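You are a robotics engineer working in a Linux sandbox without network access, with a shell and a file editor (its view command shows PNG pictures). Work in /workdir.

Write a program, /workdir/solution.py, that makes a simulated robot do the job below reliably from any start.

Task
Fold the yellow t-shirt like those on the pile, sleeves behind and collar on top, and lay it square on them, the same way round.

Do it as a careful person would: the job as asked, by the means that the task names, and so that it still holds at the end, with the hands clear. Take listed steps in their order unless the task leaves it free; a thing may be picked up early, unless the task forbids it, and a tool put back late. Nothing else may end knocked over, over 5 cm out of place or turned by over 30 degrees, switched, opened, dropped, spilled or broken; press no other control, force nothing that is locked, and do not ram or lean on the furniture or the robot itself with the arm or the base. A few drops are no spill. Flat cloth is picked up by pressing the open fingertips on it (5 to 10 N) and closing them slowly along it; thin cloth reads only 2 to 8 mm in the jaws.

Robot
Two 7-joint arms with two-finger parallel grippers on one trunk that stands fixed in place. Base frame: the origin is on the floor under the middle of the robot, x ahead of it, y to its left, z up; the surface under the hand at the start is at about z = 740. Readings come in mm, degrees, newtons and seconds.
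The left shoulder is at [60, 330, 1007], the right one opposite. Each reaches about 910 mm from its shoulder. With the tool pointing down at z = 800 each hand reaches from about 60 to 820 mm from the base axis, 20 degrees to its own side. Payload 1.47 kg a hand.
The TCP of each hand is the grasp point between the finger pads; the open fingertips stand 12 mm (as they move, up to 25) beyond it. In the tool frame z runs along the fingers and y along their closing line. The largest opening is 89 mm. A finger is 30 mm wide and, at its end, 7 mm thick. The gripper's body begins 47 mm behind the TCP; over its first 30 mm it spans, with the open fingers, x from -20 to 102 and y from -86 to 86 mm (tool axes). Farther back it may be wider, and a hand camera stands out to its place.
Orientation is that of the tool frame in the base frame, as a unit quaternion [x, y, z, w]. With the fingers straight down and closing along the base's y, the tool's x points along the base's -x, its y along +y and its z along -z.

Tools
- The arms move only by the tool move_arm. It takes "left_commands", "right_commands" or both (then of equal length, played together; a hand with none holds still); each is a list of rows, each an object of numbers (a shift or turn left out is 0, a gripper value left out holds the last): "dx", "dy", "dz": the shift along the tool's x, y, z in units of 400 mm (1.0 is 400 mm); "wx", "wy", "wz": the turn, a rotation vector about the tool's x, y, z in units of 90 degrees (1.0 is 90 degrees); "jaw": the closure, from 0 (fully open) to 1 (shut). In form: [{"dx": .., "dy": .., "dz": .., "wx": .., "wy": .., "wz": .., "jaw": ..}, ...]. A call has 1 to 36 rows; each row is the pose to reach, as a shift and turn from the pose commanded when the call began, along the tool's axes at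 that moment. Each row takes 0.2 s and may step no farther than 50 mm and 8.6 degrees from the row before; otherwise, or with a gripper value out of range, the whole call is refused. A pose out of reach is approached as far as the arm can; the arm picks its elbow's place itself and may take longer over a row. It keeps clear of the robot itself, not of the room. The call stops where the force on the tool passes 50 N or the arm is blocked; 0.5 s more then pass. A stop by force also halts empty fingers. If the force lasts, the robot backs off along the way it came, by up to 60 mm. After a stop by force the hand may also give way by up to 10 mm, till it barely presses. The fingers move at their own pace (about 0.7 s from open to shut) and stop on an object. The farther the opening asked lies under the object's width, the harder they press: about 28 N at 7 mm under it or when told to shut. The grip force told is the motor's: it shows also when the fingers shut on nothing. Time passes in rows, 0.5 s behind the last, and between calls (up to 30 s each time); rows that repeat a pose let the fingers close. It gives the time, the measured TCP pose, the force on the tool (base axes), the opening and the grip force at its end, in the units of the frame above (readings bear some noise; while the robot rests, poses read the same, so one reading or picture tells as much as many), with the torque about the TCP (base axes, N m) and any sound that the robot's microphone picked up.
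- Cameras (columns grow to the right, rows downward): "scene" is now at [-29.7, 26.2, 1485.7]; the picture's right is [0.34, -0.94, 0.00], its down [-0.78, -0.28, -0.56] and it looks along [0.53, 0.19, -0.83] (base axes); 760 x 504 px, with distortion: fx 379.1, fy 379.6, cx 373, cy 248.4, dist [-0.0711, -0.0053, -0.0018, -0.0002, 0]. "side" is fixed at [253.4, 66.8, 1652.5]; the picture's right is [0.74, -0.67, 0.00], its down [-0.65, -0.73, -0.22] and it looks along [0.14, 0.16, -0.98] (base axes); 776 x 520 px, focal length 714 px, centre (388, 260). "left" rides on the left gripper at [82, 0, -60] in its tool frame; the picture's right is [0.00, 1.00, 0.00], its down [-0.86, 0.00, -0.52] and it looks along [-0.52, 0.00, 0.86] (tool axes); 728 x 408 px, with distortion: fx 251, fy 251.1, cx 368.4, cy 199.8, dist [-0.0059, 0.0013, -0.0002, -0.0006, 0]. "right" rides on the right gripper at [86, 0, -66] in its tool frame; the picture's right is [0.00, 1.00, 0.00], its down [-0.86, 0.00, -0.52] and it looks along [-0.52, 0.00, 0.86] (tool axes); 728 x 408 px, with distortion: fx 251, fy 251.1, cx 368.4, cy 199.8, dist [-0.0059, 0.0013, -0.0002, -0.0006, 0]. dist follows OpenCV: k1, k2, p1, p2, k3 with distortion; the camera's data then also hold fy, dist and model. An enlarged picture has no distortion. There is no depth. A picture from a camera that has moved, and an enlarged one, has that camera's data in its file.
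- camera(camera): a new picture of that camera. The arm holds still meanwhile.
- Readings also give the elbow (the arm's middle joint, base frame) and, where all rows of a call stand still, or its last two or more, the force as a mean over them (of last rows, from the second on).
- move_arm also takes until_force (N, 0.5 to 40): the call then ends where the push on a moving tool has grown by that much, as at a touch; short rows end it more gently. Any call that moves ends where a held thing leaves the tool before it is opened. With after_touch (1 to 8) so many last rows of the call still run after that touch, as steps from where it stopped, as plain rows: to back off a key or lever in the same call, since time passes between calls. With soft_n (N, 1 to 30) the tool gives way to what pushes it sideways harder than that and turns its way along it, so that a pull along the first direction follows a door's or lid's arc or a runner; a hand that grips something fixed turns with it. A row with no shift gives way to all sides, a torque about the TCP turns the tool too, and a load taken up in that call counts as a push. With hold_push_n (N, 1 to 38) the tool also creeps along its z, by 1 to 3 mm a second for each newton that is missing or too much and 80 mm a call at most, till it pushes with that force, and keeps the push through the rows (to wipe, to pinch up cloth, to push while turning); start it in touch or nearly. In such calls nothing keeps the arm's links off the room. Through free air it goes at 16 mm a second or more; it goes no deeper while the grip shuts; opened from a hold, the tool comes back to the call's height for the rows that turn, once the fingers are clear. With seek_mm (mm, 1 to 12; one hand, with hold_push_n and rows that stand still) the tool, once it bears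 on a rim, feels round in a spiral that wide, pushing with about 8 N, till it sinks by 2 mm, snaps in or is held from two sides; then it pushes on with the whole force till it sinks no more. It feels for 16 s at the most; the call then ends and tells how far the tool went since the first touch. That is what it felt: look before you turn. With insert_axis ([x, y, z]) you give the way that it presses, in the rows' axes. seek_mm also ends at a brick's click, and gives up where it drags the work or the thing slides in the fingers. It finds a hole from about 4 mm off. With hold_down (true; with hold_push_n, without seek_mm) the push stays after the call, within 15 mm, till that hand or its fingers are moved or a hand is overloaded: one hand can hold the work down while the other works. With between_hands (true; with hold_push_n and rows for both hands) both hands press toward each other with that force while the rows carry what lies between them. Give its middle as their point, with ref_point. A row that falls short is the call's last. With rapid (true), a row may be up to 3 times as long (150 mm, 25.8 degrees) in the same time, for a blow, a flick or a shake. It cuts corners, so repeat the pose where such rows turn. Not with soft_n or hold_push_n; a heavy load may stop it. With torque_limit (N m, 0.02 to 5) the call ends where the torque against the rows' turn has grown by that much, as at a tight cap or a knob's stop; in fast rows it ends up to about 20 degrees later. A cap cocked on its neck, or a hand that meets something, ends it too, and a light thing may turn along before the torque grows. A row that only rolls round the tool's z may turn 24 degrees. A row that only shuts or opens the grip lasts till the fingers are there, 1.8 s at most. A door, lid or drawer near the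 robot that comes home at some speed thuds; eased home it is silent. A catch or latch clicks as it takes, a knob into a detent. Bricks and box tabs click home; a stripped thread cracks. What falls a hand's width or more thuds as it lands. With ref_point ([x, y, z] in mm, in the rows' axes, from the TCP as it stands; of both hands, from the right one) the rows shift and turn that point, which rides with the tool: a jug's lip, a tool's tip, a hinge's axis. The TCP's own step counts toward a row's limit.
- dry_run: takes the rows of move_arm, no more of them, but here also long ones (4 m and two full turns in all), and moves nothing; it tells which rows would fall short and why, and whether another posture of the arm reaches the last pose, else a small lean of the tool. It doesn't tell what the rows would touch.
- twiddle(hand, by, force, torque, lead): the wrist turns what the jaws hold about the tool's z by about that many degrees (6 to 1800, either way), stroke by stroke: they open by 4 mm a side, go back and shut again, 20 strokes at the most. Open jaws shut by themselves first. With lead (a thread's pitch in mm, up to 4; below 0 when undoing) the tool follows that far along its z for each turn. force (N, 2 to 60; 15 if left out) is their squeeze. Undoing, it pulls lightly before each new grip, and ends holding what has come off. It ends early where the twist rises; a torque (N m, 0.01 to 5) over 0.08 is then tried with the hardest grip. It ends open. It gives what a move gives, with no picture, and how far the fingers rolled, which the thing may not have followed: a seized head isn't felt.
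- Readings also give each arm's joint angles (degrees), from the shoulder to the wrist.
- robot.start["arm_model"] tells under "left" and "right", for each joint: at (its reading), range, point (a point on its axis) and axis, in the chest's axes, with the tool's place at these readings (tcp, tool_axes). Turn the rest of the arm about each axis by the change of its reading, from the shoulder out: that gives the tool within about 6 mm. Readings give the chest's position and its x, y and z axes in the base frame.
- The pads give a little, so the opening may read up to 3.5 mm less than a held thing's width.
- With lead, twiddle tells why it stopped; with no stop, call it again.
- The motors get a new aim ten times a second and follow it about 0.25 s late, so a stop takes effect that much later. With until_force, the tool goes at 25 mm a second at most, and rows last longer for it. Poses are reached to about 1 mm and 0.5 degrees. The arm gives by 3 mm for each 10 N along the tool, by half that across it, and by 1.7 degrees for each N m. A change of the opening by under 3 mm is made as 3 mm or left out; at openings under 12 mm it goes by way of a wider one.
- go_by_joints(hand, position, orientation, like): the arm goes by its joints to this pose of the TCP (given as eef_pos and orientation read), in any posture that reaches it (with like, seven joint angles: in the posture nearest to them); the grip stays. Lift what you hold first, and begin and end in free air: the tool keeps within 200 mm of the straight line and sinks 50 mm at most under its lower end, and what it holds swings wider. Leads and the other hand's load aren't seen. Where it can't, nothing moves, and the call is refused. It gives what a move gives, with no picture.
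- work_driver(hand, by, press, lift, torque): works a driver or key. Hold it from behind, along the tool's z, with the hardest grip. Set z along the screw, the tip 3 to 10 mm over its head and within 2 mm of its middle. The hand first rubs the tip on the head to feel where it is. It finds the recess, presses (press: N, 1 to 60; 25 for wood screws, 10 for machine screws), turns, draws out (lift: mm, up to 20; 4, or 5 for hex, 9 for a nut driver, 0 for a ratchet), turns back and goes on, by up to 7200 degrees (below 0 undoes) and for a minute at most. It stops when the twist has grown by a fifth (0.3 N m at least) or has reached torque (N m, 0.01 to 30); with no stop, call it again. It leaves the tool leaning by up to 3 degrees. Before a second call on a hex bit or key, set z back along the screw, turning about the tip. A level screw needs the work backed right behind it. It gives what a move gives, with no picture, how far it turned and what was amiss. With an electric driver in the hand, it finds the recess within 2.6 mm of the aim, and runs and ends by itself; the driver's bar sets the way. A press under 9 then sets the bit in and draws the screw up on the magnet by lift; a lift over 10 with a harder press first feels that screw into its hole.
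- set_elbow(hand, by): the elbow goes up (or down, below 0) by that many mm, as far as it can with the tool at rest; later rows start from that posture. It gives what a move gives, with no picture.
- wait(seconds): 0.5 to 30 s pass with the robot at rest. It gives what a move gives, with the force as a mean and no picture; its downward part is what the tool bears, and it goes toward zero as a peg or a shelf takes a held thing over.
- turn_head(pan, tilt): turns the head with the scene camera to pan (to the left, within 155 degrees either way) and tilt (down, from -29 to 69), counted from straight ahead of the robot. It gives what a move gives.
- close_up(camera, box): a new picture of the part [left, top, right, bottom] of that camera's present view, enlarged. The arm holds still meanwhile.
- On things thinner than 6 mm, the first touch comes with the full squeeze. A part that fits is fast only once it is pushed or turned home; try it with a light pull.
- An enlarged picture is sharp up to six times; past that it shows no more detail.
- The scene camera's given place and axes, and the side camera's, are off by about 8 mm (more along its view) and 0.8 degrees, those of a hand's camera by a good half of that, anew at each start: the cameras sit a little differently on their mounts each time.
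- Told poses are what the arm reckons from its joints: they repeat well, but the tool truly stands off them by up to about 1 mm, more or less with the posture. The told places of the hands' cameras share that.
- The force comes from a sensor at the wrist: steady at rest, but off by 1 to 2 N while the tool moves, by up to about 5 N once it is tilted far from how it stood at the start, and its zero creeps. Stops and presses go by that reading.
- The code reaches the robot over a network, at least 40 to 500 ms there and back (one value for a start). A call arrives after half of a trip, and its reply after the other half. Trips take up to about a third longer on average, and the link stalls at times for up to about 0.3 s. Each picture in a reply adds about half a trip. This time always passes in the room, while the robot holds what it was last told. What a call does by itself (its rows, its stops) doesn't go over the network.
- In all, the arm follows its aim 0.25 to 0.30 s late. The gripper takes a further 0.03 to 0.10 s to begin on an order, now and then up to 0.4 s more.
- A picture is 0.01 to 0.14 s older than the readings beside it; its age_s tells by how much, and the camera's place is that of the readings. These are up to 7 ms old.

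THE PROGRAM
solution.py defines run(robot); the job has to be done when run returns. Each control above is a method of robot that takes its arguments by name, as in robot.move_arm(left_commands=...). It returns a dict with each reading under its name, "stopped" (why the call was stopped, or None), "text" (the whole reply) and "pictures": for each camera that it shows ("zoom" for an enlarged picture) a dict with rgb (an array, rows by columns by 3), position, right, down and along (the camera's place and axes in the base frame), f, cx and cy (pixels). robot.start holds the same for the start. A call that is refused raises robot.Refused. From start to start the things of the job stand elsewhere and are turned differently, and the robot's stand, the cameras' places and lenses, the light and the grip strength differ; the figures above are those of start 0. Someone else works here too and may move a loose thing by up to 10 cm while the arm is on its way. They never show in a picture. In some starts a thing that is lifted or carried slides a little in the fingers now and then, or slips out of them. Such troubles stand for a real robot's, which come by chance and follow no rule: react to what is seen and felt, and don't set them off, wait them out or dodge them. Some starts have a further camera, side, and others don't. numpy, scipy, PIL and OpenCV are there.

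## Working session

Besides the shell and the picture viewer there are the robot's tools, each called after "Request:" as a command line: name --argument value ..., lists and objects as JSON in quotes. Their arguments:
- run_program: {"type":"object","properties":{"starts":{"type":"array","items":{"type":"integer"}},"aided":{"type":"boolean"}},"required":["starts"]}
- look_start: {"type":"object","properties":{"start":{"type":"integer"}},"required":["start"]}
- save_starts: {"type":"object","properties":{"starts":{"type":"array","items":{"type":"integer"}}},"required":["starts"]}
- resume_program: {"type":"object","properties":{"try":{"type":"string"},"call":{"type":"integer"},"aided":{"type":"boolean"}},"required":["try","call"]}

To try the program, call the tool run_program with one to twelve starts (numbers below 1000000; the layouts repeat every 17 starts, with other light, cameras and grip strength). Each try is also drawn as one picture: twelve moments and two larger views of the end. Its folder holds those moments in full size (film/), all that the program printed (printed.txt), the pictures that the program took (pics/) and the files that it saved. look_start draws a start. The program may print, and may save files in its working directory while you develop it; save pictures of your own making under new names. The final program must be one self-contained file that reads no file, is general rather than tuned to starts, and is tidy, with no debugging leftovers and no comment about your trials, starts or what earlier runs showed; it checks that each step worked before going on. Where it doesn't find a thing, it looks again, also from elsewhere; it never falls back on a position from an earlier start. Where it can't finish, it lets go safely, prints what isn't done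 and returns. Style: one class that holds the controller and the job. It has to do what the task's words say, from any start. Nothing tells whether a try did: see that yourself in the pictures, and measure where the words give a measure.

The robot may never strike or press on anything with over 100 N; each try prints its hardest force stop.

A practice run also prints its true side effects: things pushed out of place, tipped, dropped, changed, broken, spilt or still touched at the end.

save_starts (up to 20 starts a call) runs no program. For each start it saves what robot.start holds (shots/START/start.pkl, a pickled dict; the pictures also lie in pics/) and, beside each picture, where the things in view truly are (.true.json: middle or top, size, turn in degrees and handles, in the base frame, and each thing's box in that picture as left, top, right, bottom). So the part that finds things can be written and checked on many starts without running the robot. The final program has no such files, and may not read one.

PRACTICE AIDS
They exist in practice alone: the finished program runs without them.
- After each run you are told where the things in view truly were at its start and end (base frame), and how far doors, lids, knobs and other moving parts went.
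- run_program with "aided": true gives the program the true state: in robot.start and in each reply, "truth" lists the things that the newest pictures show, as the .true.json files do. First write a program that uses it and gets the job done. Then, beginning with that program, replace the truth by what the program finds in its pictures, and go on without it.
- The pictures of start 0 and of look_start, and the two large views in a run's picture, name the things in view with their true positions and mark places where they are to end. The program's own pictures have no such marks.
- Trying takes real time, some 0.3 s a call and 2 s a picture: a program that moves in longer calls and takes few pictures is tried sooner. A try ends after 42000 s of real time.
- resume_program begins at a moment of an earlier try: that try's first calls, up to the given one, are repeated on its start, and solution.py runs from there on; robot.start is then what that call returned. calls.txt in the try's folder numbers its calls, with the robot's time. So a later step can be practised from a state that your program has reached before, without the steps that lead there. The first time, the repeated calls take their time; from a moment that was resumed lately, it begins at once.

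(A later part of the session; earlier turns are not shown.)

View /workdir/dev/view/m.png

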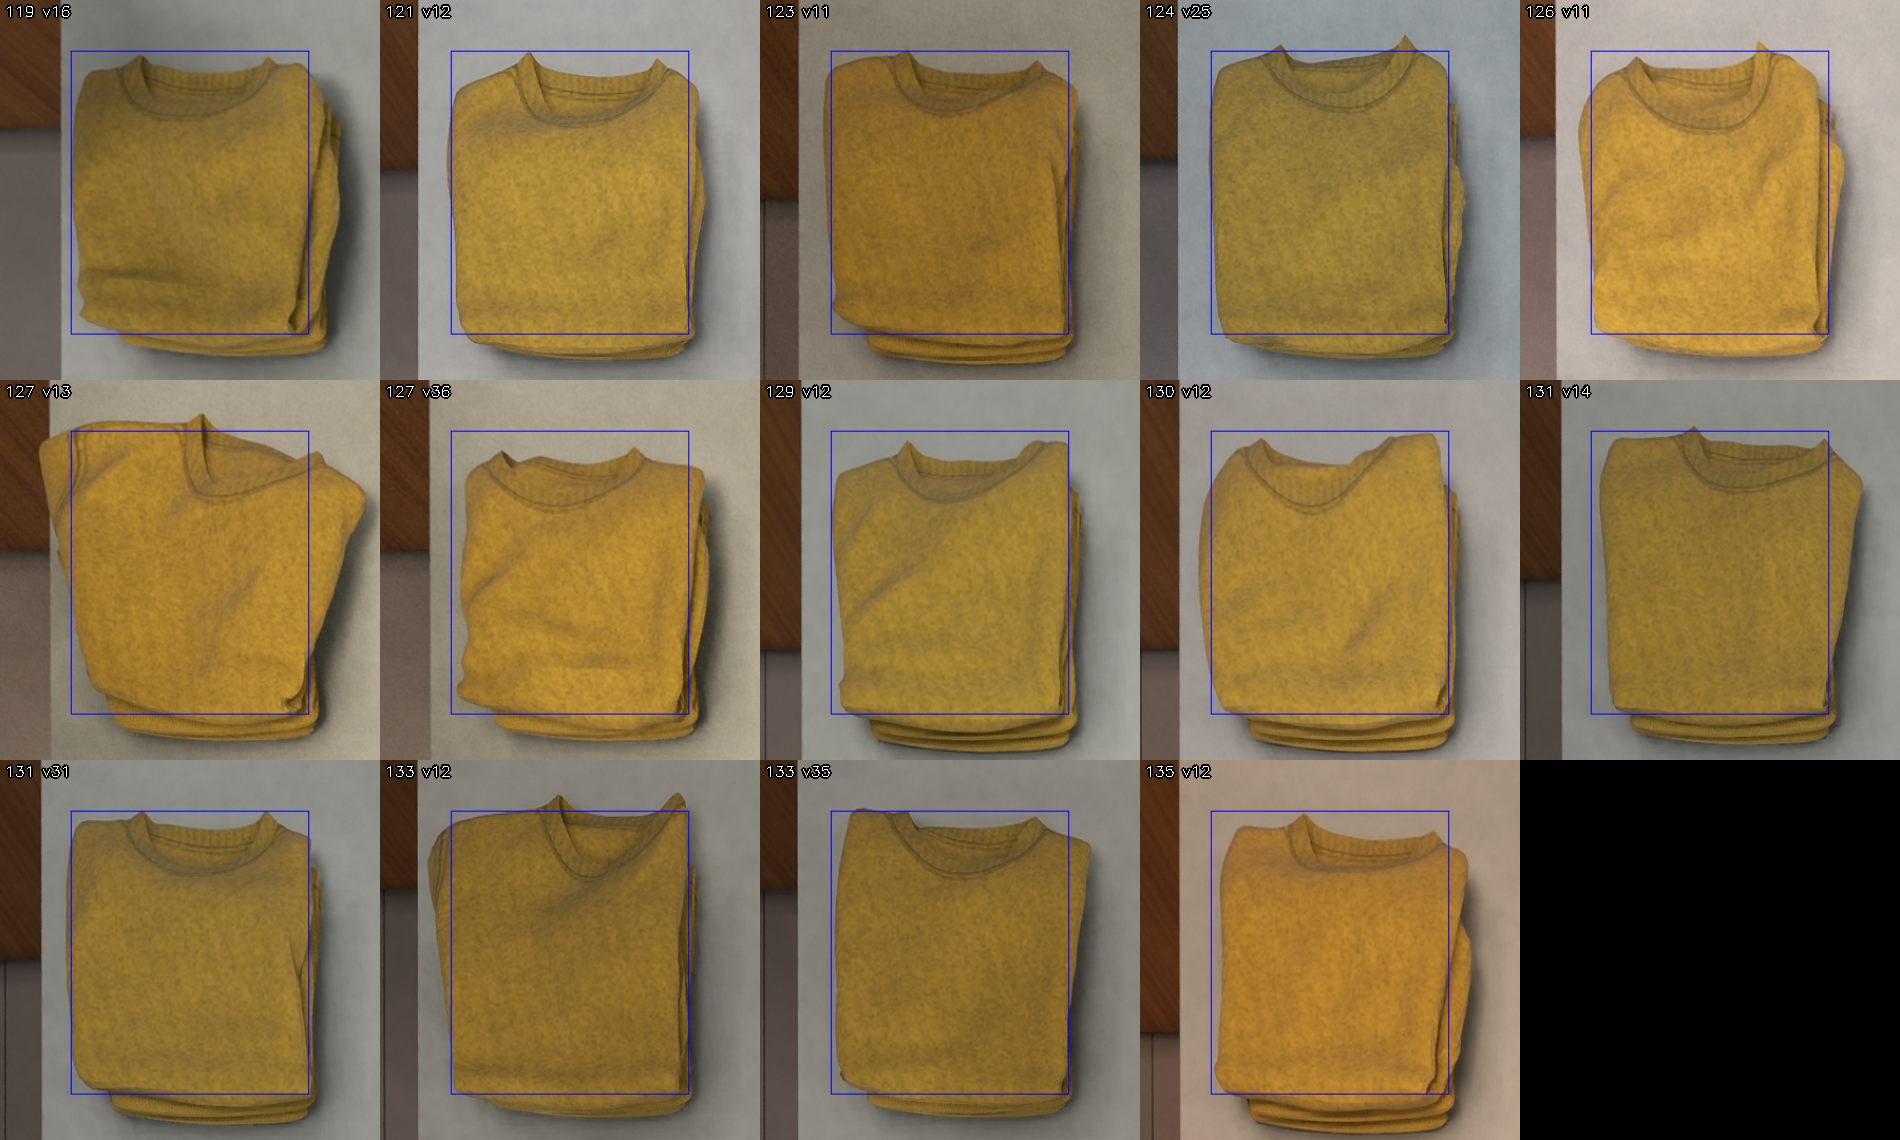

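```bash
cd /workdir; ls runs/022_start120/pics | head -30 | tr '\n' ' '; sed -n 1,22p runs/022_start120/calls.txt | cut -c1-120; grep ready runs/022_start120/log.txt; cat runs/022_start120/pics/$(ls runs/022_start120/pics | grep scene.json | sed -n 3p) | head -c 900
```

```text
000_left.json 000_left.png 000_right.json 000_right.png 000_scene.json 000_scene.png 000_side.json 000_side.png 005_scene.json 005_scene.png 007_zoom.json 007_zoom.png 008_zoom.json 008_zoom.png 010_zoom.json 010_zoom.png 011_zoom.json 011_zoom.png 013_zoom.json 013_zoom.png 014_zoom.json 014_zoom.png 017_scene.json 017_scene.png 018_zoom.json 018_zoom.png 025_zoom.json 025_zoom.png 034_zoom.json 034_zoom.png 1 3.2 s go_by_joints
2 6.9 s go_by_joints
3 8.0 s turn_head
4 8.1 s camera
5 9.6 s move_arm
6 9.7 s close_up
7 9.8 s close_up
8 11.1 s move_arm
9 11.1 s close_up
10 11.2 s close_up
11 12.8 s move_arm
12 12.9 s close_up
13 13.0 s close_up
14 15.3 s move_arm
15 15.3 s camera
16 16.4 s close_up
17 19.6 s move_arm
18 21.9 s move_arm
19 23.0 s wait
20 29.2 s move_arm
21 29.3 s close_up
22 32.2 s move_arm
#1 get_ready go_by_joints rows 0 wall 8/8 t=3.2
#2 get_ready go_by_joints rows 0 wall 9/17 t=6.9
#14 get_ready move_arm rows 4 wall 7/51 t=15.3
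   ready [-3.3  5.7  2.8 -0.6 -0.1 -0.1] [421.4 226.6 177.8] 350.0 -148.17170648008005
{"position": [-23.8, 0.1, 1487.1], "right": [0.0016, -1.0, 0.0], "down": [-0.8189, -0.0013, -0.5739], "along": [0.5739, 0.0009, -0.8189], "f": 388.1, "cx": 373.0, "cy": 248.4, "fy": 388.6, "dist": [-0.0711, -0.0053, -0.0018, -0.0002, 0], "model": "radial", "age_s": 0.085}
```

```bash
cd /workdir; awk '/TROUBLE the shirt sticks/{n++} n>=1' runs/022_start130/log.txt | grep -v "pile \[" | awk '/^#/{printf "\n%s", substr($0,1,200); next} /^ +[lr] \[/{sub(/F \[[^]]*\]/,""); sub(/q \[.*/,""); gsub(/ +/," "); printf " |%s",$0; next} {printf "  <%s>", substr($0,4,60)}' | sed -E 's/move_arm rows [0-9]+ wall [0-9\/]+//; s/\.[0-9]//g' | grep -v "take_corner  t\|free_hem  t" | cut -c1-190 | tail -n 75
```

```text
#230 hang_and_lay  t=534 stops so far: 1 | l [776 53 11] gap 2 21  | r [ 777 -257 7] gap 1 22   <view 42 laid>
#233 pinch  t=538 stops so far: 1 | l [416. -58 11] gap 24 0 
#234 pinch  t=541 stops so far: 1 | l [416 -59 4] gap 6 2 
#235 pinch wait rows 0 wall 19/11573 t=542 stops so far: 1
#236 hang_and_lay  t=545 stops so far: 1 | l [352 96 372] gap 3 21  | r [ 354 -305 374] gap 1 21 
#237 hang_and_lay  t=548 STOP stopped in row 9 (left hand): the force on the tool changed by as much as was asked; the commanded pose now lies on the row's line, as far | l [353 130 375] gap
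#238 hang_and_lay  t=553 stops so far: 1 | l [777 126. 10. ] gap 3 21  | r [ 776 -336 8] gap 1 22   <view 43 laid>
#241 pinch  t=557 stops so far: 1 | r [ 535 -186 10] gap 24 0 
#242 pinch  t=560 stops so far: 1 | r [ 535 -185 2] gap 6 2 
#243 pinch wait rows 0 wall 28/11942 t=561 stops so far: 1
#244 hang_and_lay  t=564 stops so far: 1 | l [353 92 375] gap 3 21  | r [ 354 -293 372] gap 2 21 
#245 hang_and_lay  t=566 STOP stopped in row 5 (left hand): the force on the tool changed by as much as was asked; the commanded pose now lies on the row's line, as far | l [353. 106 374] ga
#246 hang_and_lay  t=570 stops so far: 1 | l [778 103 11] gap 3 21  | r [ 777 -311 8] gap 2 22   <view 44 laid>
#249 pinch  t=575 left hand out of reach, approached as far as the arm can: row 4 (row 4: joint 1 at its end (1 is at the shoulder); short by 71 mm and 16 degrees) s | l [633 -68. 81] gap 24
#252 take_corner go_by_joints rows 0 wall 50/12416 t=581 stops so far: 1 | l [330 499 259] gap 21 0   <view 45 take_corner>
#254 pinch  t=586 stops so far: 1 | l [ 548 -179 15] gap 24 0 
#255 pinch  t=588 stops so far: 1 | l [ 552 -179 4] gap 2 21 
#256 hang_and_lay  t=592 stops so far: 1 | l [354 21 370] gap 2 21  | r [ 354 -230 375] gap 2 21 
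#257 hang_and_lay  t=593 STOP stopped in row 4 (left hand): the force on the tool changed by as much as was asked; the commanded pose now lies on the row's line, as far | l [352 32 375] gap 
#258 hang_and_lay  t=598 stops so far: 1 | l [777 31 11] gap 2 21  | r [ 779 -239. 9. ] gap 2 20   <view 46 laid>
#261 pinch  t=603 stops so far: 1 | r [ 410 -124 10] gap 25 0 
#262 pinch  t=605 stops so far: 1 | r [ 414 -123 2] gap 2 22 
#263 hang_and_lay  t=608 stops so far: 1 | l [352 89. 374] gap 2 22  | r [ 353 -296 372] gap 2 22 
#264 hang_and_lay  t=610 STOP stopped in row 7 (left hand): the force on the tool changed by as much as was asked; the commanded pose now lies on the row's line, as far | l [353 113 375] gap
#265 hang_and_lay  t=614 stops so far: 1 | l [777 112 8] gap 2 22  | r [ 778 -318 7] gap 2 22   <view 47 laid>
#268 pinch  t=619 stops so far: 1 | l [ 579 -171 14] gap 24 0 
#269 pinch  t=621 stops so far: 1 | l [ 584 -172 3] gap 2 21   <TROUBLE the hem would not come to lie straight>
#270 clear_away  t=626 stops so far: 1 | l [331. 500 254. ] gap 22 0  | r [ 329 -619 258] gap 22 0 
#271 clear_away go_by_joints rows 0 wall 4/13375 t=629 stops so far: 1 | l [329 500 260] gap 22 0 
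#272 clear_away go_by_joints rows 0 wall 4/13379 t=630 stops so far: 1 | r [ 330 -620 260] gap 22 0   <view 48 heap>
#274 pinch  t=635 stops so far: 1 | r [ 781 -326 17] gap 22 0 
#275 pinch  t=637 stops so far: 1 | r [ 787 -332 7] gap 2 22 
#276 draw_out  t=644 stops so far: 1 | r [ 778 -439 17] gap 2 21   <view 49 rope>
#278 pinch  t=647 stops so far: 1 | l [535 -60 11] gap 24 0 
#279 pinch  t=649 stops so far: 1 | l [537 -62 3] gap 2 22 
#280 hang_and_lay  t=654 stops so far: 1 | l [354 113 372] gap 2 21  | r [ 350 -323. 371] gap 2 21 
#281 hang_and_lay  t=655 STOP stopped in row 5 (left hand): the force on the tool changed by as much as was asked; the commanded pose now lies on the row's line, as far  | l [352 128 376. ] 
#282 hang_and_lay  t=659 stops so far: 1 | l [777 125 7] gap 2 21  | r [ 778 -333 8] gap 2 22   <view 50 laid>
#285 pinch  t=665 stops so far: 1 | l [552 -33 12] gap 25 0 
#286 pinch  t=667 stops so far: 1 | l [553 -34 2] gap 2 21 
#287 hang_and_lay  t=670 stops so far: 1 | l [353 78. 369] gap 2 22  | r [ 353 -286 372] gap 2 22 
#288 hang_and_lay  t=672 STOP stopped in row 6 (left hand): the force on the tool changed by as much as was asked; the commanded pose now lies on the row's line, as far | l [353 94 376. ] ga
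#289 hang_and_lay  t=677 stops so far: 1 | l [776 93 8] gap 2 22  | r [ 777 -299 7] gap 2 21   <view 51 laid>
#292 pinch  t=682 stops so far: 1 | r [514 20 11] gap 24 0 
#293 pinch  t=685 stops so far: 1 | r [515 21 2] gap 3 6 
#294 pinch wait rows 0 wall 21/14260 t=686 stops so far: 1
#295 hang_and_lay  t=689 stops so far: 1 | l [354 26 374] gap 2 21  | r [ 353 -234 370] gap 2 6 
#296 hang_and_lay  t=690 STOP stopped in row 4 (right hand): the force on the tool changed by as much as was asked; the commanded pose now lies on the row's line, as fa | l [352 33 377] gap 
#297 hang_and_lay  t=694 stops so far: 1 | l [777. 32 9] gap 2 21  | r [ 778 -239. 8] gap 2 6   <view 52 laid>
#300 pinch  t=698 stops so far: 1 | l [425 -72 11] gap 25 0 
#301 pinch  t=701 stops so far: 1 | l [428 -73 3] gap 2 22 
#302 hang_and_lay  t=705 stops so far: 1 | l [354 84. 372] gap 2 21  | r [ 353 -289 375] gap 2 6 
#303 hang_and_lay  t=708 STOP stopped in row 10 (left hand): the force on the tool changed by as much as was asked; the commanded pose now lies on the row's line, as fa | l [353 124 374] gap
#304 hang_and_lay  t=711 stops so far: 1 | l [779 120 10] gap 2 22  | r [ 778. -328 7] gap 2 6   <view 53 laid>
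#307 pinch  t=716 stops so far: 1 | r [ 551 -198 11] gap 24 0 
#308 pinch  t=719 stops so far: 1 | r [ 553 -199 2] gap 4 2 
#309 pinch wait rows 0 wall 19/14858 t=720 stops so far: 1
#310 hang_and_lay  t=723 stops so far: 1 | l [352. 86 374] gap 2 22  | r [ 352 -292 372] gap 2 22 
#311 hang_and_lay  t=726 STOP stopped in row 8 (left hand): the force on the tool changed by as much as was asked; the commanded pose now lies on the row's line, as far | l [353 116 375] gap
#312 hang_and_lay  t=729 stops so far: 1 | l [778 115 11. ] gap 2 21  | r [ 778 -319 8] gap 2 22   <view 54 laid>
#315 pinch  t=734 stops so far: 1 | l [ 505. -228 14. ] gap 24 0 
#316 pinch  t=736 stops so far: 1 | l [ 509 -229 6] gap 2 21 
#317 hang_and_lay  t=740 stops so far: 1 | l [352 32 370] gap 2 21  | r [ 353 -239 374. ] gap 2 21 
#318 hang_and_lay  t=742 STOP stopped in row 8 (left hand): the force on the tool changed by as much as was asked; the commanded pose now lies on the row's line, as far | l [353. 62 374] gap
#319 hang_and_lay  t=746 stops so far: 1 | l [777 60 10] gap 2 21  | r [ 779. -264 7] gap 2 21   <view 55 laid>
#322 pinch  t=752 stops so far: 1 | r [ 408 -127 10] gap 24 0 
#323 pinch  t=755 stops so far: 1 | r [ 410 -126 4] gap 7 3 
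#324 pinch wait rows 0 wall 22/15325 t=756 stops so far: 1
#325 hang_and_lay  t=760 stops so far: 1 | l [352 101 374] gap 2 22  | r [ 353 -305. 372] gap 0 16 
#326 hang_and_lay  t=761 STOP stopped in row 7 (right hand): the held thing left the tool; the commanded pose is now the measured one stops so far: 1 | l [353 125 374] gap 2 21  | r [ 352 -3
#327 put_down  t=763 stops so far: 1 | r [ 329 -620 259] gap 0 11 
#328 put_down go_by_joints rows 0 wall 37/15447 t=767 stops so far: 1 | r [ 331. -619 260. ] gap 0 11 
#329 put_down  t=771 stops so far: 1 | l [ 677 -103 34. ] gap 2 22 
#330 clear_away  t=775 stops so far: 1 | l [328 498 261. ] gap 22 0  | r [ 328 -619 260] gap 22 0 
#331 clear_away go_by_joints rows 0 wall 6/15552 t=777 stops so far: 1 | l [329 500 260] gap 22 0 
```

```bash
cd /workdir; wc -l dev/final_src.py; sed -n 1,420p dev/final_src.py
```

```text
1055 dev/final_src.py
"""Shake out a T-shirt, fold it like those on the pile and lay it on them.

Lengths are in mm, angles in degrees, places in the base frame. A garment's pose is (x, y, heading):
the point between the tips of its collar, and the direction from its hem to its collar. Points of the
pattern are (across, down) from there. A hand's aim is the place of its fingertips (xy, and z over the
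table), the side to which its camera points, the lean of its fingers and their gap.
"""
from contextlib import suppress
from types import SimpleNamespace

import cv2
import numpy as np
from scipy import ndimage
from scipy.optimize import least_squares
from scipy.spatial.transform import Rotation

HANDS = ("left", "right")
SIDE = {"left": 1, "right": -1}
OTHER = {"left": "right", "right": "left"}
SHOULDER = {hand: np.array([60.0, 330.0 * SIDE[hand], 1007.0]) for hand in HANDS}
FULL_GAP = 89.0
LIGHT_GRIP = 0.6  # the least gap of jaws that hold cloth
FIRM_GRIP = 1.8  # the least gap of jaws that can bear the whole shirt
FINGERTIP = 24.6  # beyond the TCP, with the jaws nearly shut
WRIST = 247.0  # behind the TCP
WRIST_OFFSET = 76.0
LEAST_STRETCH = 185.0  # of an arm, shoulder to wrist
MOST_STRETCH = 612.0
REACH = 828.0  # along the table, from under the shoulder
PARK = {"left": dict(xy=(330, 500), z=260, side=20.0, lean=(0, 0)),
        "right": dict(xy=(330, -620), z=260, side=-20.0, lean=(0, 0))}
UNDERPASS_LEANS = {"left": (45, 35), "right": (15, 0)}  # where a sleeve is taken and where it is laid
HEAD_POSES = ((0, 55), (30, 55), (-30, 55), (0, 42))

TABLE = 740.0
LENGTH = 445.0
SLEEVE_ROWS = (40, 215)
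HEM_ROWS = (340, 470)
SLEEVE_MIRROR = 111.5  # how far across lie the lines over which sleeves and hem corners are turned
HEM_MIRROR = 87.0
PILE_HALF_WIDTH = 90.0
PILE_LENGTH = 218.0
PILE_HEIGHT = 42.0
STACK_HEIGHT = 62.0
COLLAR_ROOM = 10.0  # by which a collar's tips may stand out from the pile

MOST_ATTEMPTS = 12
TIME_FOR_NEATNESS = 480.0  # s; till then an untidy result is done over
TIME_FOR_ATTEMPTS = 750.0  # s

CELL = 2.0
GRID_X = np.arange(130.0, 1100.0, CELL)
GRID_Y = np.arange(-850.0, 760.0, CELL)


def unit(vector):
    return np.asarray(vector, float) / np.linalg.norm(vector)


def azimuth(vector):
    return float(np.degrees(np.arctan2(vector[1], vector[0])))


def direction(angle):
    return np.array([np.cos(np.radians(angle)), np.sin(np.radians(angle))])


def wrap(angle):
    return (angle + 180) % 360 - 180


def mirrored_line(*corners, spacing=6.0):
    """Points along a line of the pattern, and along its mirror image."""
    corners = np.array(corners, float)
    half = np.vstack([np.linspace(a, b, max(2, int(np.linalg.norm(b - a) / spacing)), endpoint=False)
                      for a, b in zip(corners, corners[1:])])
    return np.vstack([half, half * [-1, 1]])


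COLLAR = ((0, 15), (25, 13), (42, 0), (54, 8))
SHIRT_OUTLINE = np.vstack([mirrored_line(*COLLAR, (127, 41)), mirrored_line((157, 200), (155, 370), spacing=9)])
COLLAR_OUTLINE = mirrored_line(*COLLAR, (66, 13), spacing=4)
HEM_OUTLINE = mirrored_line((0, 0), (150, 0), (155, 8), (155, 130))
FOLDED_OUTLINE = mirrored_line(*COLLAR, (88, 22), (91, 35), (87, 205), (75, 215), (0, 218))
FRONT_NECKLINE = mirrored_line((0, 67), (14, 65), (27, 59), (38, 49), (45, 38), spacing=3)


def place(pose, points):
    """Where points of the pattern lie for a garment in this pose."""
    points = np.asarray(points, float)
    return pose[:2] + points[..., :1] * direction(pose[2] + 90) - points[..., 1:] * direction(pose[2])


def unplace(pose, points):
    offset = np.asarray(points, float) - pose[:2]
    return np.stack([offset @ direction(pose[2] + 90), -offset @ direction(pose[2])], -1)


def at_height(points, z):
    points = np.asarray(points, float)
    return np.concatenate([points, np.full(points.shape[:-1] + (1,), float(z))], -1)


def project(picture, points):
    offset = np.asarray(points, float) - picture["position"]
    depth = offset @ picture["along"]
    depth = np.where(depth > 1, depth, np.nan)
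    x, y = offset @ picture["right"] / depth, offset @ picture["down"] / depth
    if picture.get("dist") is not None:
        k1, k2, p1, p2, k3 = picture["dist"]
        r2 = x * x + y * y
        gain = np.where(r2 < 3.2, 1 + k1 * r2 + k2 * r2 ** 2 + k3 * r2 ** 3, np.nan)
        x, y = (x * gain + 2 * p1 * x * y + p2 * (r2 + 2 * x * x),
                y * gain + p1 * (r2 + 2 * y * y) + 2 * p2 * x * y)
    return np.stack([picture["cx"] + picture["f"] * x, picture["cy"] + picture.get("fy", picture["f"]) * y], -1)


def resample(picture, points):
    """The colours that a picture shows at a grid of points; black outside it."""
    pixels = np.nan_to_num(project(picture, points), nan=-9).astype(np.float32)
    return cv2.remap(np.ascontiguousarray(picture["rgb"]), pixels[..., 0], pixels[..., 1], cv2.INTER_LINEAR)


def remounted(picture, error):
    """The picture with its camera shifted and turned along its own axes."""
    axes = np.array([picture[key] for key in ("right", "down", "along")]).T
    turned = axes @ Rotation.from_rotvec(error[3:], degrees=True).as_matrix()
    return dict(picture, position=picture["position"] + axes @ error[:3],
                right=turned[:, 0], down=turned[:, 1], along=turned[:, 2])


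def find_fingertips(picture, tip, turn):
    """The pixel at which the shut fingertips' end shows, and how well they match there."""
    corners = np.array([[x, y, z] for x in (-15, 15) for y in (-7, 7) for z in (-22, 0)])
    expected = project(picture, tip)
    scale = picture["f"] / np.linalg.norm(tip - picture["position"])
    half = int(40 * scale)
    outline = project(picture, tip + turn.apply(corners)) - expected + half
    shape = np.zeros((2 * half, 2 * half), np.uint8)
    cv2.fillConvexPoly(shape, cv2.convexHull(np.round(outline * 8).astype(np.int32)), 1, shift=3)
    end = np.arange(2 * half)[:, None] > outline[:, 1].max() - 14 * scale
    inside = end & (shape > 0) & (cv2.distanceTransform(shape, cv2.DIST_L2, 5) < 4 * scale)
    around = end & (shape == 0) & (cv2.distanceTransform(1 - shape, cv2.DIST_L2, 5) < 4 * scale)
    light = cv2.GaussianBlur(picture["rgb"], (0, 0), 1).max(2).astype(np.float32)
    dark = np.clip(2 - light / (0.35 * np.percentile(light, 70)), 0, 1).astype(np.float32)
    match = cv2.matchTemplate(dark, (inside / inside.sum() - around / around.sum()).astype(np.float32), cv2.TM_CCORR)
    rows, columns = np.indices(match.shape) + half
    match[np.hypot(columns - expected[0], rows - expected[1]) > 50 * scale] = -1
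    best = np.unravel_index(match.argmax(), match.shape)
    return np.array([columns[best], rows[best]], float), float(match[best])


def yellow(colours):
    hsv = cv2.cvtColor(cv2.GaussianBlur(colours, (0, 0), 0.6), cv2.COLOR_RGB2HSV)
    mask = (hsv[..., 0] >= 16) & (hsv[..., 0] <= 32) & (hsv[..., 1] > 120) & (hsv[..., 2] > 25)
    return ndimage.binary_opening(mask, np.ones((2, 2)))


def table_grid(z):
    return at_height(np.stack(np.meshgrid(GRID_X, GRID_Y, indexing="ij"), -1), z)


def patches(mask, least=4000):
    """The connected parts of a mask of the table, largest first."""
    labels, _ = ndimage.label(mask)
    areas = np.bincount(labels.ravel())[1:] * CELL ** 2
    found = []
    for label in np.argsort(-areas)[:np.sum(areas > least)] + 1:
        part = ndimage.binary_fill_holes(labels == label).astype(np.uint8)
        rows, columns = np.nonzero(part)
        outside = cv2.distanceTransform(1 - part, cv2.DIST_L2, 5) - cv2.distanceTransform(part, cv2.DIST_L2, 5)
        found.append(SimpleNamespace(points=np.c_[GRID_X[rows], GRID_Y[columns]], area=len(rows) * CELL ** 2,
                                     outside=(outside - 0.5 * np.sign(outside)) * CELL))
    return found


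def beyond_edge(patch, points):
    """How far points lie outside a patch (below 0: inside it)."""
    cells = (np.asarray(points) - [GRID_X[0], GRID_Y[0]]) / CELL
    return ndimage.map_coordinates(patch.outside, np.moveaxis(cells, -1, 0), order=1, mode="nearest")


def fit_outline(patch, outline, headings=range(0, 360, 6), near=None, foot=None, spare=6):
    """The pose in which an outline best follows a patch's edge, and the share of it that does.

    The patch may be larger by spare. For a thick thing, foot tells where the points under the outline show.
    """
    def misfit(pose):
        points = place(pose, outline)
        off = beyond_edge(patch, points)
        return off if foot is None else np.maximum(off, beyond_edge(patch, foot(points)))

    points, guesses = patch.points[::7], [] if near is None else [near]
    for heading in headings:
        across, down = unplace(np.array([0, 0, heading]), points).T
        top = down.min()
        for rows in (down < top + 25, down < top + 110, down > top + outline[:, 1].max() - 60):
            if rows.any():
                middle = (across[rows].min() + across[rows].max()) / 2
                guesses.append(np.r_[place(np.array([0, 0, heading]), (middle, top)), heading])
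    guesses.sort(key=lambda pose: np.minimum(abs(misfit(pose)), 25).mean())
    fits = []
    for pose in guesses[:6]:
        for slack in (10, 3):
            pose = least_squares(misfit, pose, loss="cauchy", f_scale=slack, x_scale=[1, 1, 0.3], max_nfev=12).x
        off = misfit(pose)
        fits.append((pose, float(np.mean((off > -spare) & (off < 6))), np.minimum(abs(off), 12).mean()))
    return min(fits, key=lambda fit: fit[2])[:2]


def neckline(picture, pose, z):
    """How clearly the seam of the deep front neckline shows, and how far off its place in the pattern."""
    grid = np.stack(np.meshgrid(np.arange(-100.0, 101), np.arange(-20.0, 110), indexing="ij"), -1)
    light = resample(picture, at_height(place(pose, grid), z)).astype(np.float32)[..., :2].sum(-1) + 1
    lines = np.clip(1 - cv2.GaussianBlur(light, (0, 0), 1.2) / cv2.GaussianBlur(light, (0, 0), 5), -0.05, 0.08)
    shifts = np.array([(across, down) for across in range(-44, 45, 2) for down in range(-24, 25)])
    lowest = FRONT_NECKLINE[0]
    seams = [lowest + (FRONT_NECKLINE - lowest) @ [[1, skew], [0, depth]] for depth in (0.7, 1, 1.35) for skew in (-0.2, 0, 0.2)]
    cells = np.round(np.array(seams)[:, None] + shifts[:, None] - grid[0, 0]).astype(int)
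    strength = np.percentile(lines[cells[..., 0], cells[..., 1]], 30, axis=-1).max(0)
    return float(strength.max()), shifts[strength.argmax()]


def tip_of(points, outward, inset=14):
    """A point just inside the corner that lies farthest this way, and the direction in which that corner points."""
    end = points[np.argmax(points @ outward)]
    distance = np.linalg.norm(points - end, axis=1)
    way = unit(end - points[distance < 45].mean(0))
    near = points[distance < 28]
    reach = (near @ way).max()
    middle = near[near @ way > reach - 2 * inset].mean(0)
    return middle + way * (reach - inset - middle @ way), azimuth(way)


def edge_of(points, through, outward):
    """Where a finger-wide lane through a point, followed in this direction, leaves the cloth."""
    offset = points - through
    lane = offset[abs(offset @ direction(outward + 90)) < 11] @ direction(outward)
    if len(lane) < 20:
        return None
    return through + direction(outward) * (np.sort(lane)[-6] + CELL / 2)


def tool_turn(camera_side, lean):
    """The tool with its camera at this azimuth and its fingers leaning by a level vector of degrees."""
    upright = Rotation.from_euler("xz", [180, camera_side], degrees=True)
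    return Rotation.from_rotvec([lean[1], -lean[0], 0], degrees=True) * upright


def arm_stretch(hand, tip, turn):
    """The distance from shoulder to wrist, and the roll of the last joint."""
    x, y, z = turn.as_matrix().T
    reach = tip - (FINGERTIP + WRIST) * z - SHOULDER[hand]
    across = reach - (reach @ z) * z
    return np.hypot(reach @ z, np.linalg.norm(across) - WRIST_OFFSET), azimuth((across @ x, across @ y))


def within_reach(hand, tip, camera_side, lean):
    """The lean, with as much more of it from or to the shoulder as the arm needs to get there."""
    def stretch(lean):
        return arm_stretch(hand, tip, tool_turn(camera_side, lean))[0]

    cramped = stretch(lean) < LEAST_STRETCH
    way = unit((tip - SHOULDER[hand])[:2]) * (-1 if cramped else 1)
    extra = 0.0
    for step in (8, 2, 0.5):
        while extra < 85 and (stretch(lean + extra * way) < LEAST_STRETCH if cramped
                              else stretch(lean + extra * way) > MOST_STRETCH):
            extra += step
        extra = max(0.0, extra - step)
    return lean + extra * way


def splayed(lean, bearing):
    """Leans for two hands close together, which keep their bodies apart."""
    return {hand: np.asarray(lean) - SIDE[hand] * 10 * direction(bearing) for hand in HANDS}


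def tip_drop(turn, gap):
    """How far the lowest corner of the fingertips lies under their middle."""
    x, y, _ = turn.as_matrix().T
    return 13 * abs(x[2]) + (gap / 2 + 5) * abs(y[2])


class ShirtFolder:
    def __init__(self, robot):
        self.robot = robot
        self.troubles = (RuntimeError, ValueError, IndexError, robot.Refused)
        self.state = dict(robot.start)
        self.aim = {hand: dict(side=0.0, gap=FULL_GAP) for hand in HANDS}
        for hand in HANDS:
            self.take_stock(hand)
        self.scene = None
        self.mount = np.zeros(6)
        self.pile = None
        self.front = None
        self.on_pile = False
        self.vain_searches = 0
        self.flaws = []

    def require(self, condition, trouble):
        if not condition:
            raise RuntimeError(trouble)

    def want(self, condition, flaw):
        """A matter of neatness: worth starting over while there is time, and reported after that."""
        if not condition:
            self.require(self.state["t"] > TIME_FOR_NEATNESS, flaw)
            self.flaws.append(flaw)

    # ---- arms ----

    def call(self, control, **arguments):
        reply = getattr(self.robot, control)(**arguments)
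        self.state.update(reply)
        return reply

    def turn(self, hand):
        return Rotation.from_quat(self.state[hand + "_orientation"])

    def tip(self, hand):
        return self.state[hand + "_eef_pos"] + self.turn(hand).apply([0, 0, FINGERTIP])

    def width(self):
        return float(np.linalg.norm(self.tip("left") - self.tip("right")))

    def bearing(self):
        return azimuth(self.tip("left") - self.tip("right"))

    def holds(self, *hands, least=LIGHT_GRIP):
        return all(least < self.state[hand + "_finger_gap"] < 12 and self.aim[hand]["gap"] == 0 for hand in hands)

    def pose_for(self, aim):
        """TCP, turn and gap for an aim; its height is that of the fingertips' lowest corner."""
        turn = tool_turn(aim["side"], aim["lean"])
        tip = np.r_[aim["xy"], TABLE + aim["z"] + tip_drop(turn, aim["gap"])]
        return tip - turn.apply([0, 0, FINGERTIP]), turn, aim["gap"]

    def resolved(self, hand, aim, change):
        """The changed aim, leaning as it must for the arm to get there."""
        aim = dict(aim, **change)
        aim["xy"], aim["lean"] = np.array(aim["xy"], float), np.array(aim["lean"], float)
        out = aim["xy"] - SHOULDER[hand][:2]
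        self.require("xy" not in change or aim["z"] > 140 or np.linalg.norm(out) < REACH + 8, "the shirt lies out of reach")
        aim["side"] = azimuth(out) + wrap(aim["side"] - azimuth(out))
        aim["lean"] = within_reach(hand, np.r_[aim["xy"], TABLE + aim["z"] + 6], aim["side"], aim["lean"])
        return aim

    def plan(self, legs):
        """Rows for each hand. A leg gives changes of the hands' aims, and may give a step length and least rows."""
        def load(a, b, step):
            tip_step = a[0] + a[1].apply([0, 0, FINGERTIP]) - b[0] - b[1].apply([0, 0, FINGERTIP])
            return max(np.linalg.norm(a[0] - b[0]) / min(2 * step, 135), np.linalg.norm(tip_step) / step,
                       np.degrees((a[1].inv() * b[1]).magnitude()) / (20 if step > 60 else 14))

        def path(start, end, count):
            return [self.pose_for({key: start[key] + (end[key] - start[key]) * k / count for key in end})
                    for k in range(count + 1)]

        hands = [hand for hand in HANDS if any(hand in leg for leg in legs)]
        aims = {hand: self.aim[hand] for hand in hands}
        rows = {hand: [] for hand in hands}
        for leg in legs:
            ends = {hand: self.resolved(hand, aims[hand], leg.get(hand, {})) for hand in hands}
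            count = leg.get("rows", 1)
            while True:
                paths = {hand: path(aims[hand], ends[hand], count) for hand in hands}
                most = max(load(a, b, leg.get("step", 45)) for poses in paths.values() for a, b in zip(poses, poses[1:]))
                if most <= 1:
                    break
                count = max(count + 1, int(count * most))
            for hand in hands:
                rows[hand] += paths[hand][1:]
            aims = ends
        return rows, aims

    def commands(self, rows):
        commands = {}
        for hand, poses in rows.items():
            origin, back = np.array(self.state[hand + "_eef_pos"]), self.turn(hand).inv()
            commands[hand + "_commands"] = [
                dict(zip(("dx", "dy", "dz", "wx", "wy", "wz", "jaw"),
                         np.r_[back.apply(tcp - origin) / 400, (back * turn).as_rotvec(degrees=True) / 90,
                               np.clip(1 - gap / FULL_GAP, 0, 1)].tolist())) for tcp, turn, gap in poses]
        return commands

    def take_stock(self, hand):
        """Sets the aim to where the hand is."""
        turn, tip, aim = self.turn(hand), self.tip(hand), self.aim[hand]
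        fingers = turn.apply([0, 0, 1])
        lean = fingers[:2] / max(np.linalg.norm(fingers[:2]), 1e-9) * np.degrees(np.arccos(np.clip(-fingers[2], -1, 1)))
        side = azimuth(((tool_turn(0, lean) * tool_turn(0, (0, 0)).inv()).inv() * turn).apply([1, 0, 0]))
        self.aim[hand] = dict(xy=tip[:2], z=tip[2] - TABLE - tip_drop(turn, aim["gap"]),
                              side=aim["side"] + wrap(side - aim["side"]), lean=lean, gap=aim["gap"])

    def go(self, *legs, **options):
        """Plays the legs; true if the hands got to their ends."""
        rows, aims = self.plan(legs)
        count = len(next(iter(rows.values())))
        share = int(np.ceil(count / np.ceil(count / 30)))
        for first in range(0, count, share):
            part = {hand: poses[first:first + share] for hand, poses in rows.items()}
            try:
                stopped = self.call("move_arm", **self.commands(part), **(options or {"rapid": True}))["stopped"]
            except self.robot.Refused:
                stopped = "refused"
            if stopped:
                break
        self.aim.update(aims)
        missed = [hand for hand in rows if np.linalg.norm(self.state[hand + "_eef_pos"] - rows[hand][-1][0]) > 8]
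        for hand in rows:
            if stopped or options or hand in missed:
                self.aim[hand]["gap"] = part[hand][-1][2]
                self.take_stock(hand)
        self.require("blocked" not in str(stopped), "an arm was blocked")
        return not stopped and (bool(options) or not missed)

    def go_by_joints(self, hand, **change):
        """Takes a hand to an aim in a posture with the elbow up and the wrist in the middle of its range."""
        aim = self.resolved(hand, dict(self.aim[hand], side=0.0, lean=(0, 0)), change)
```

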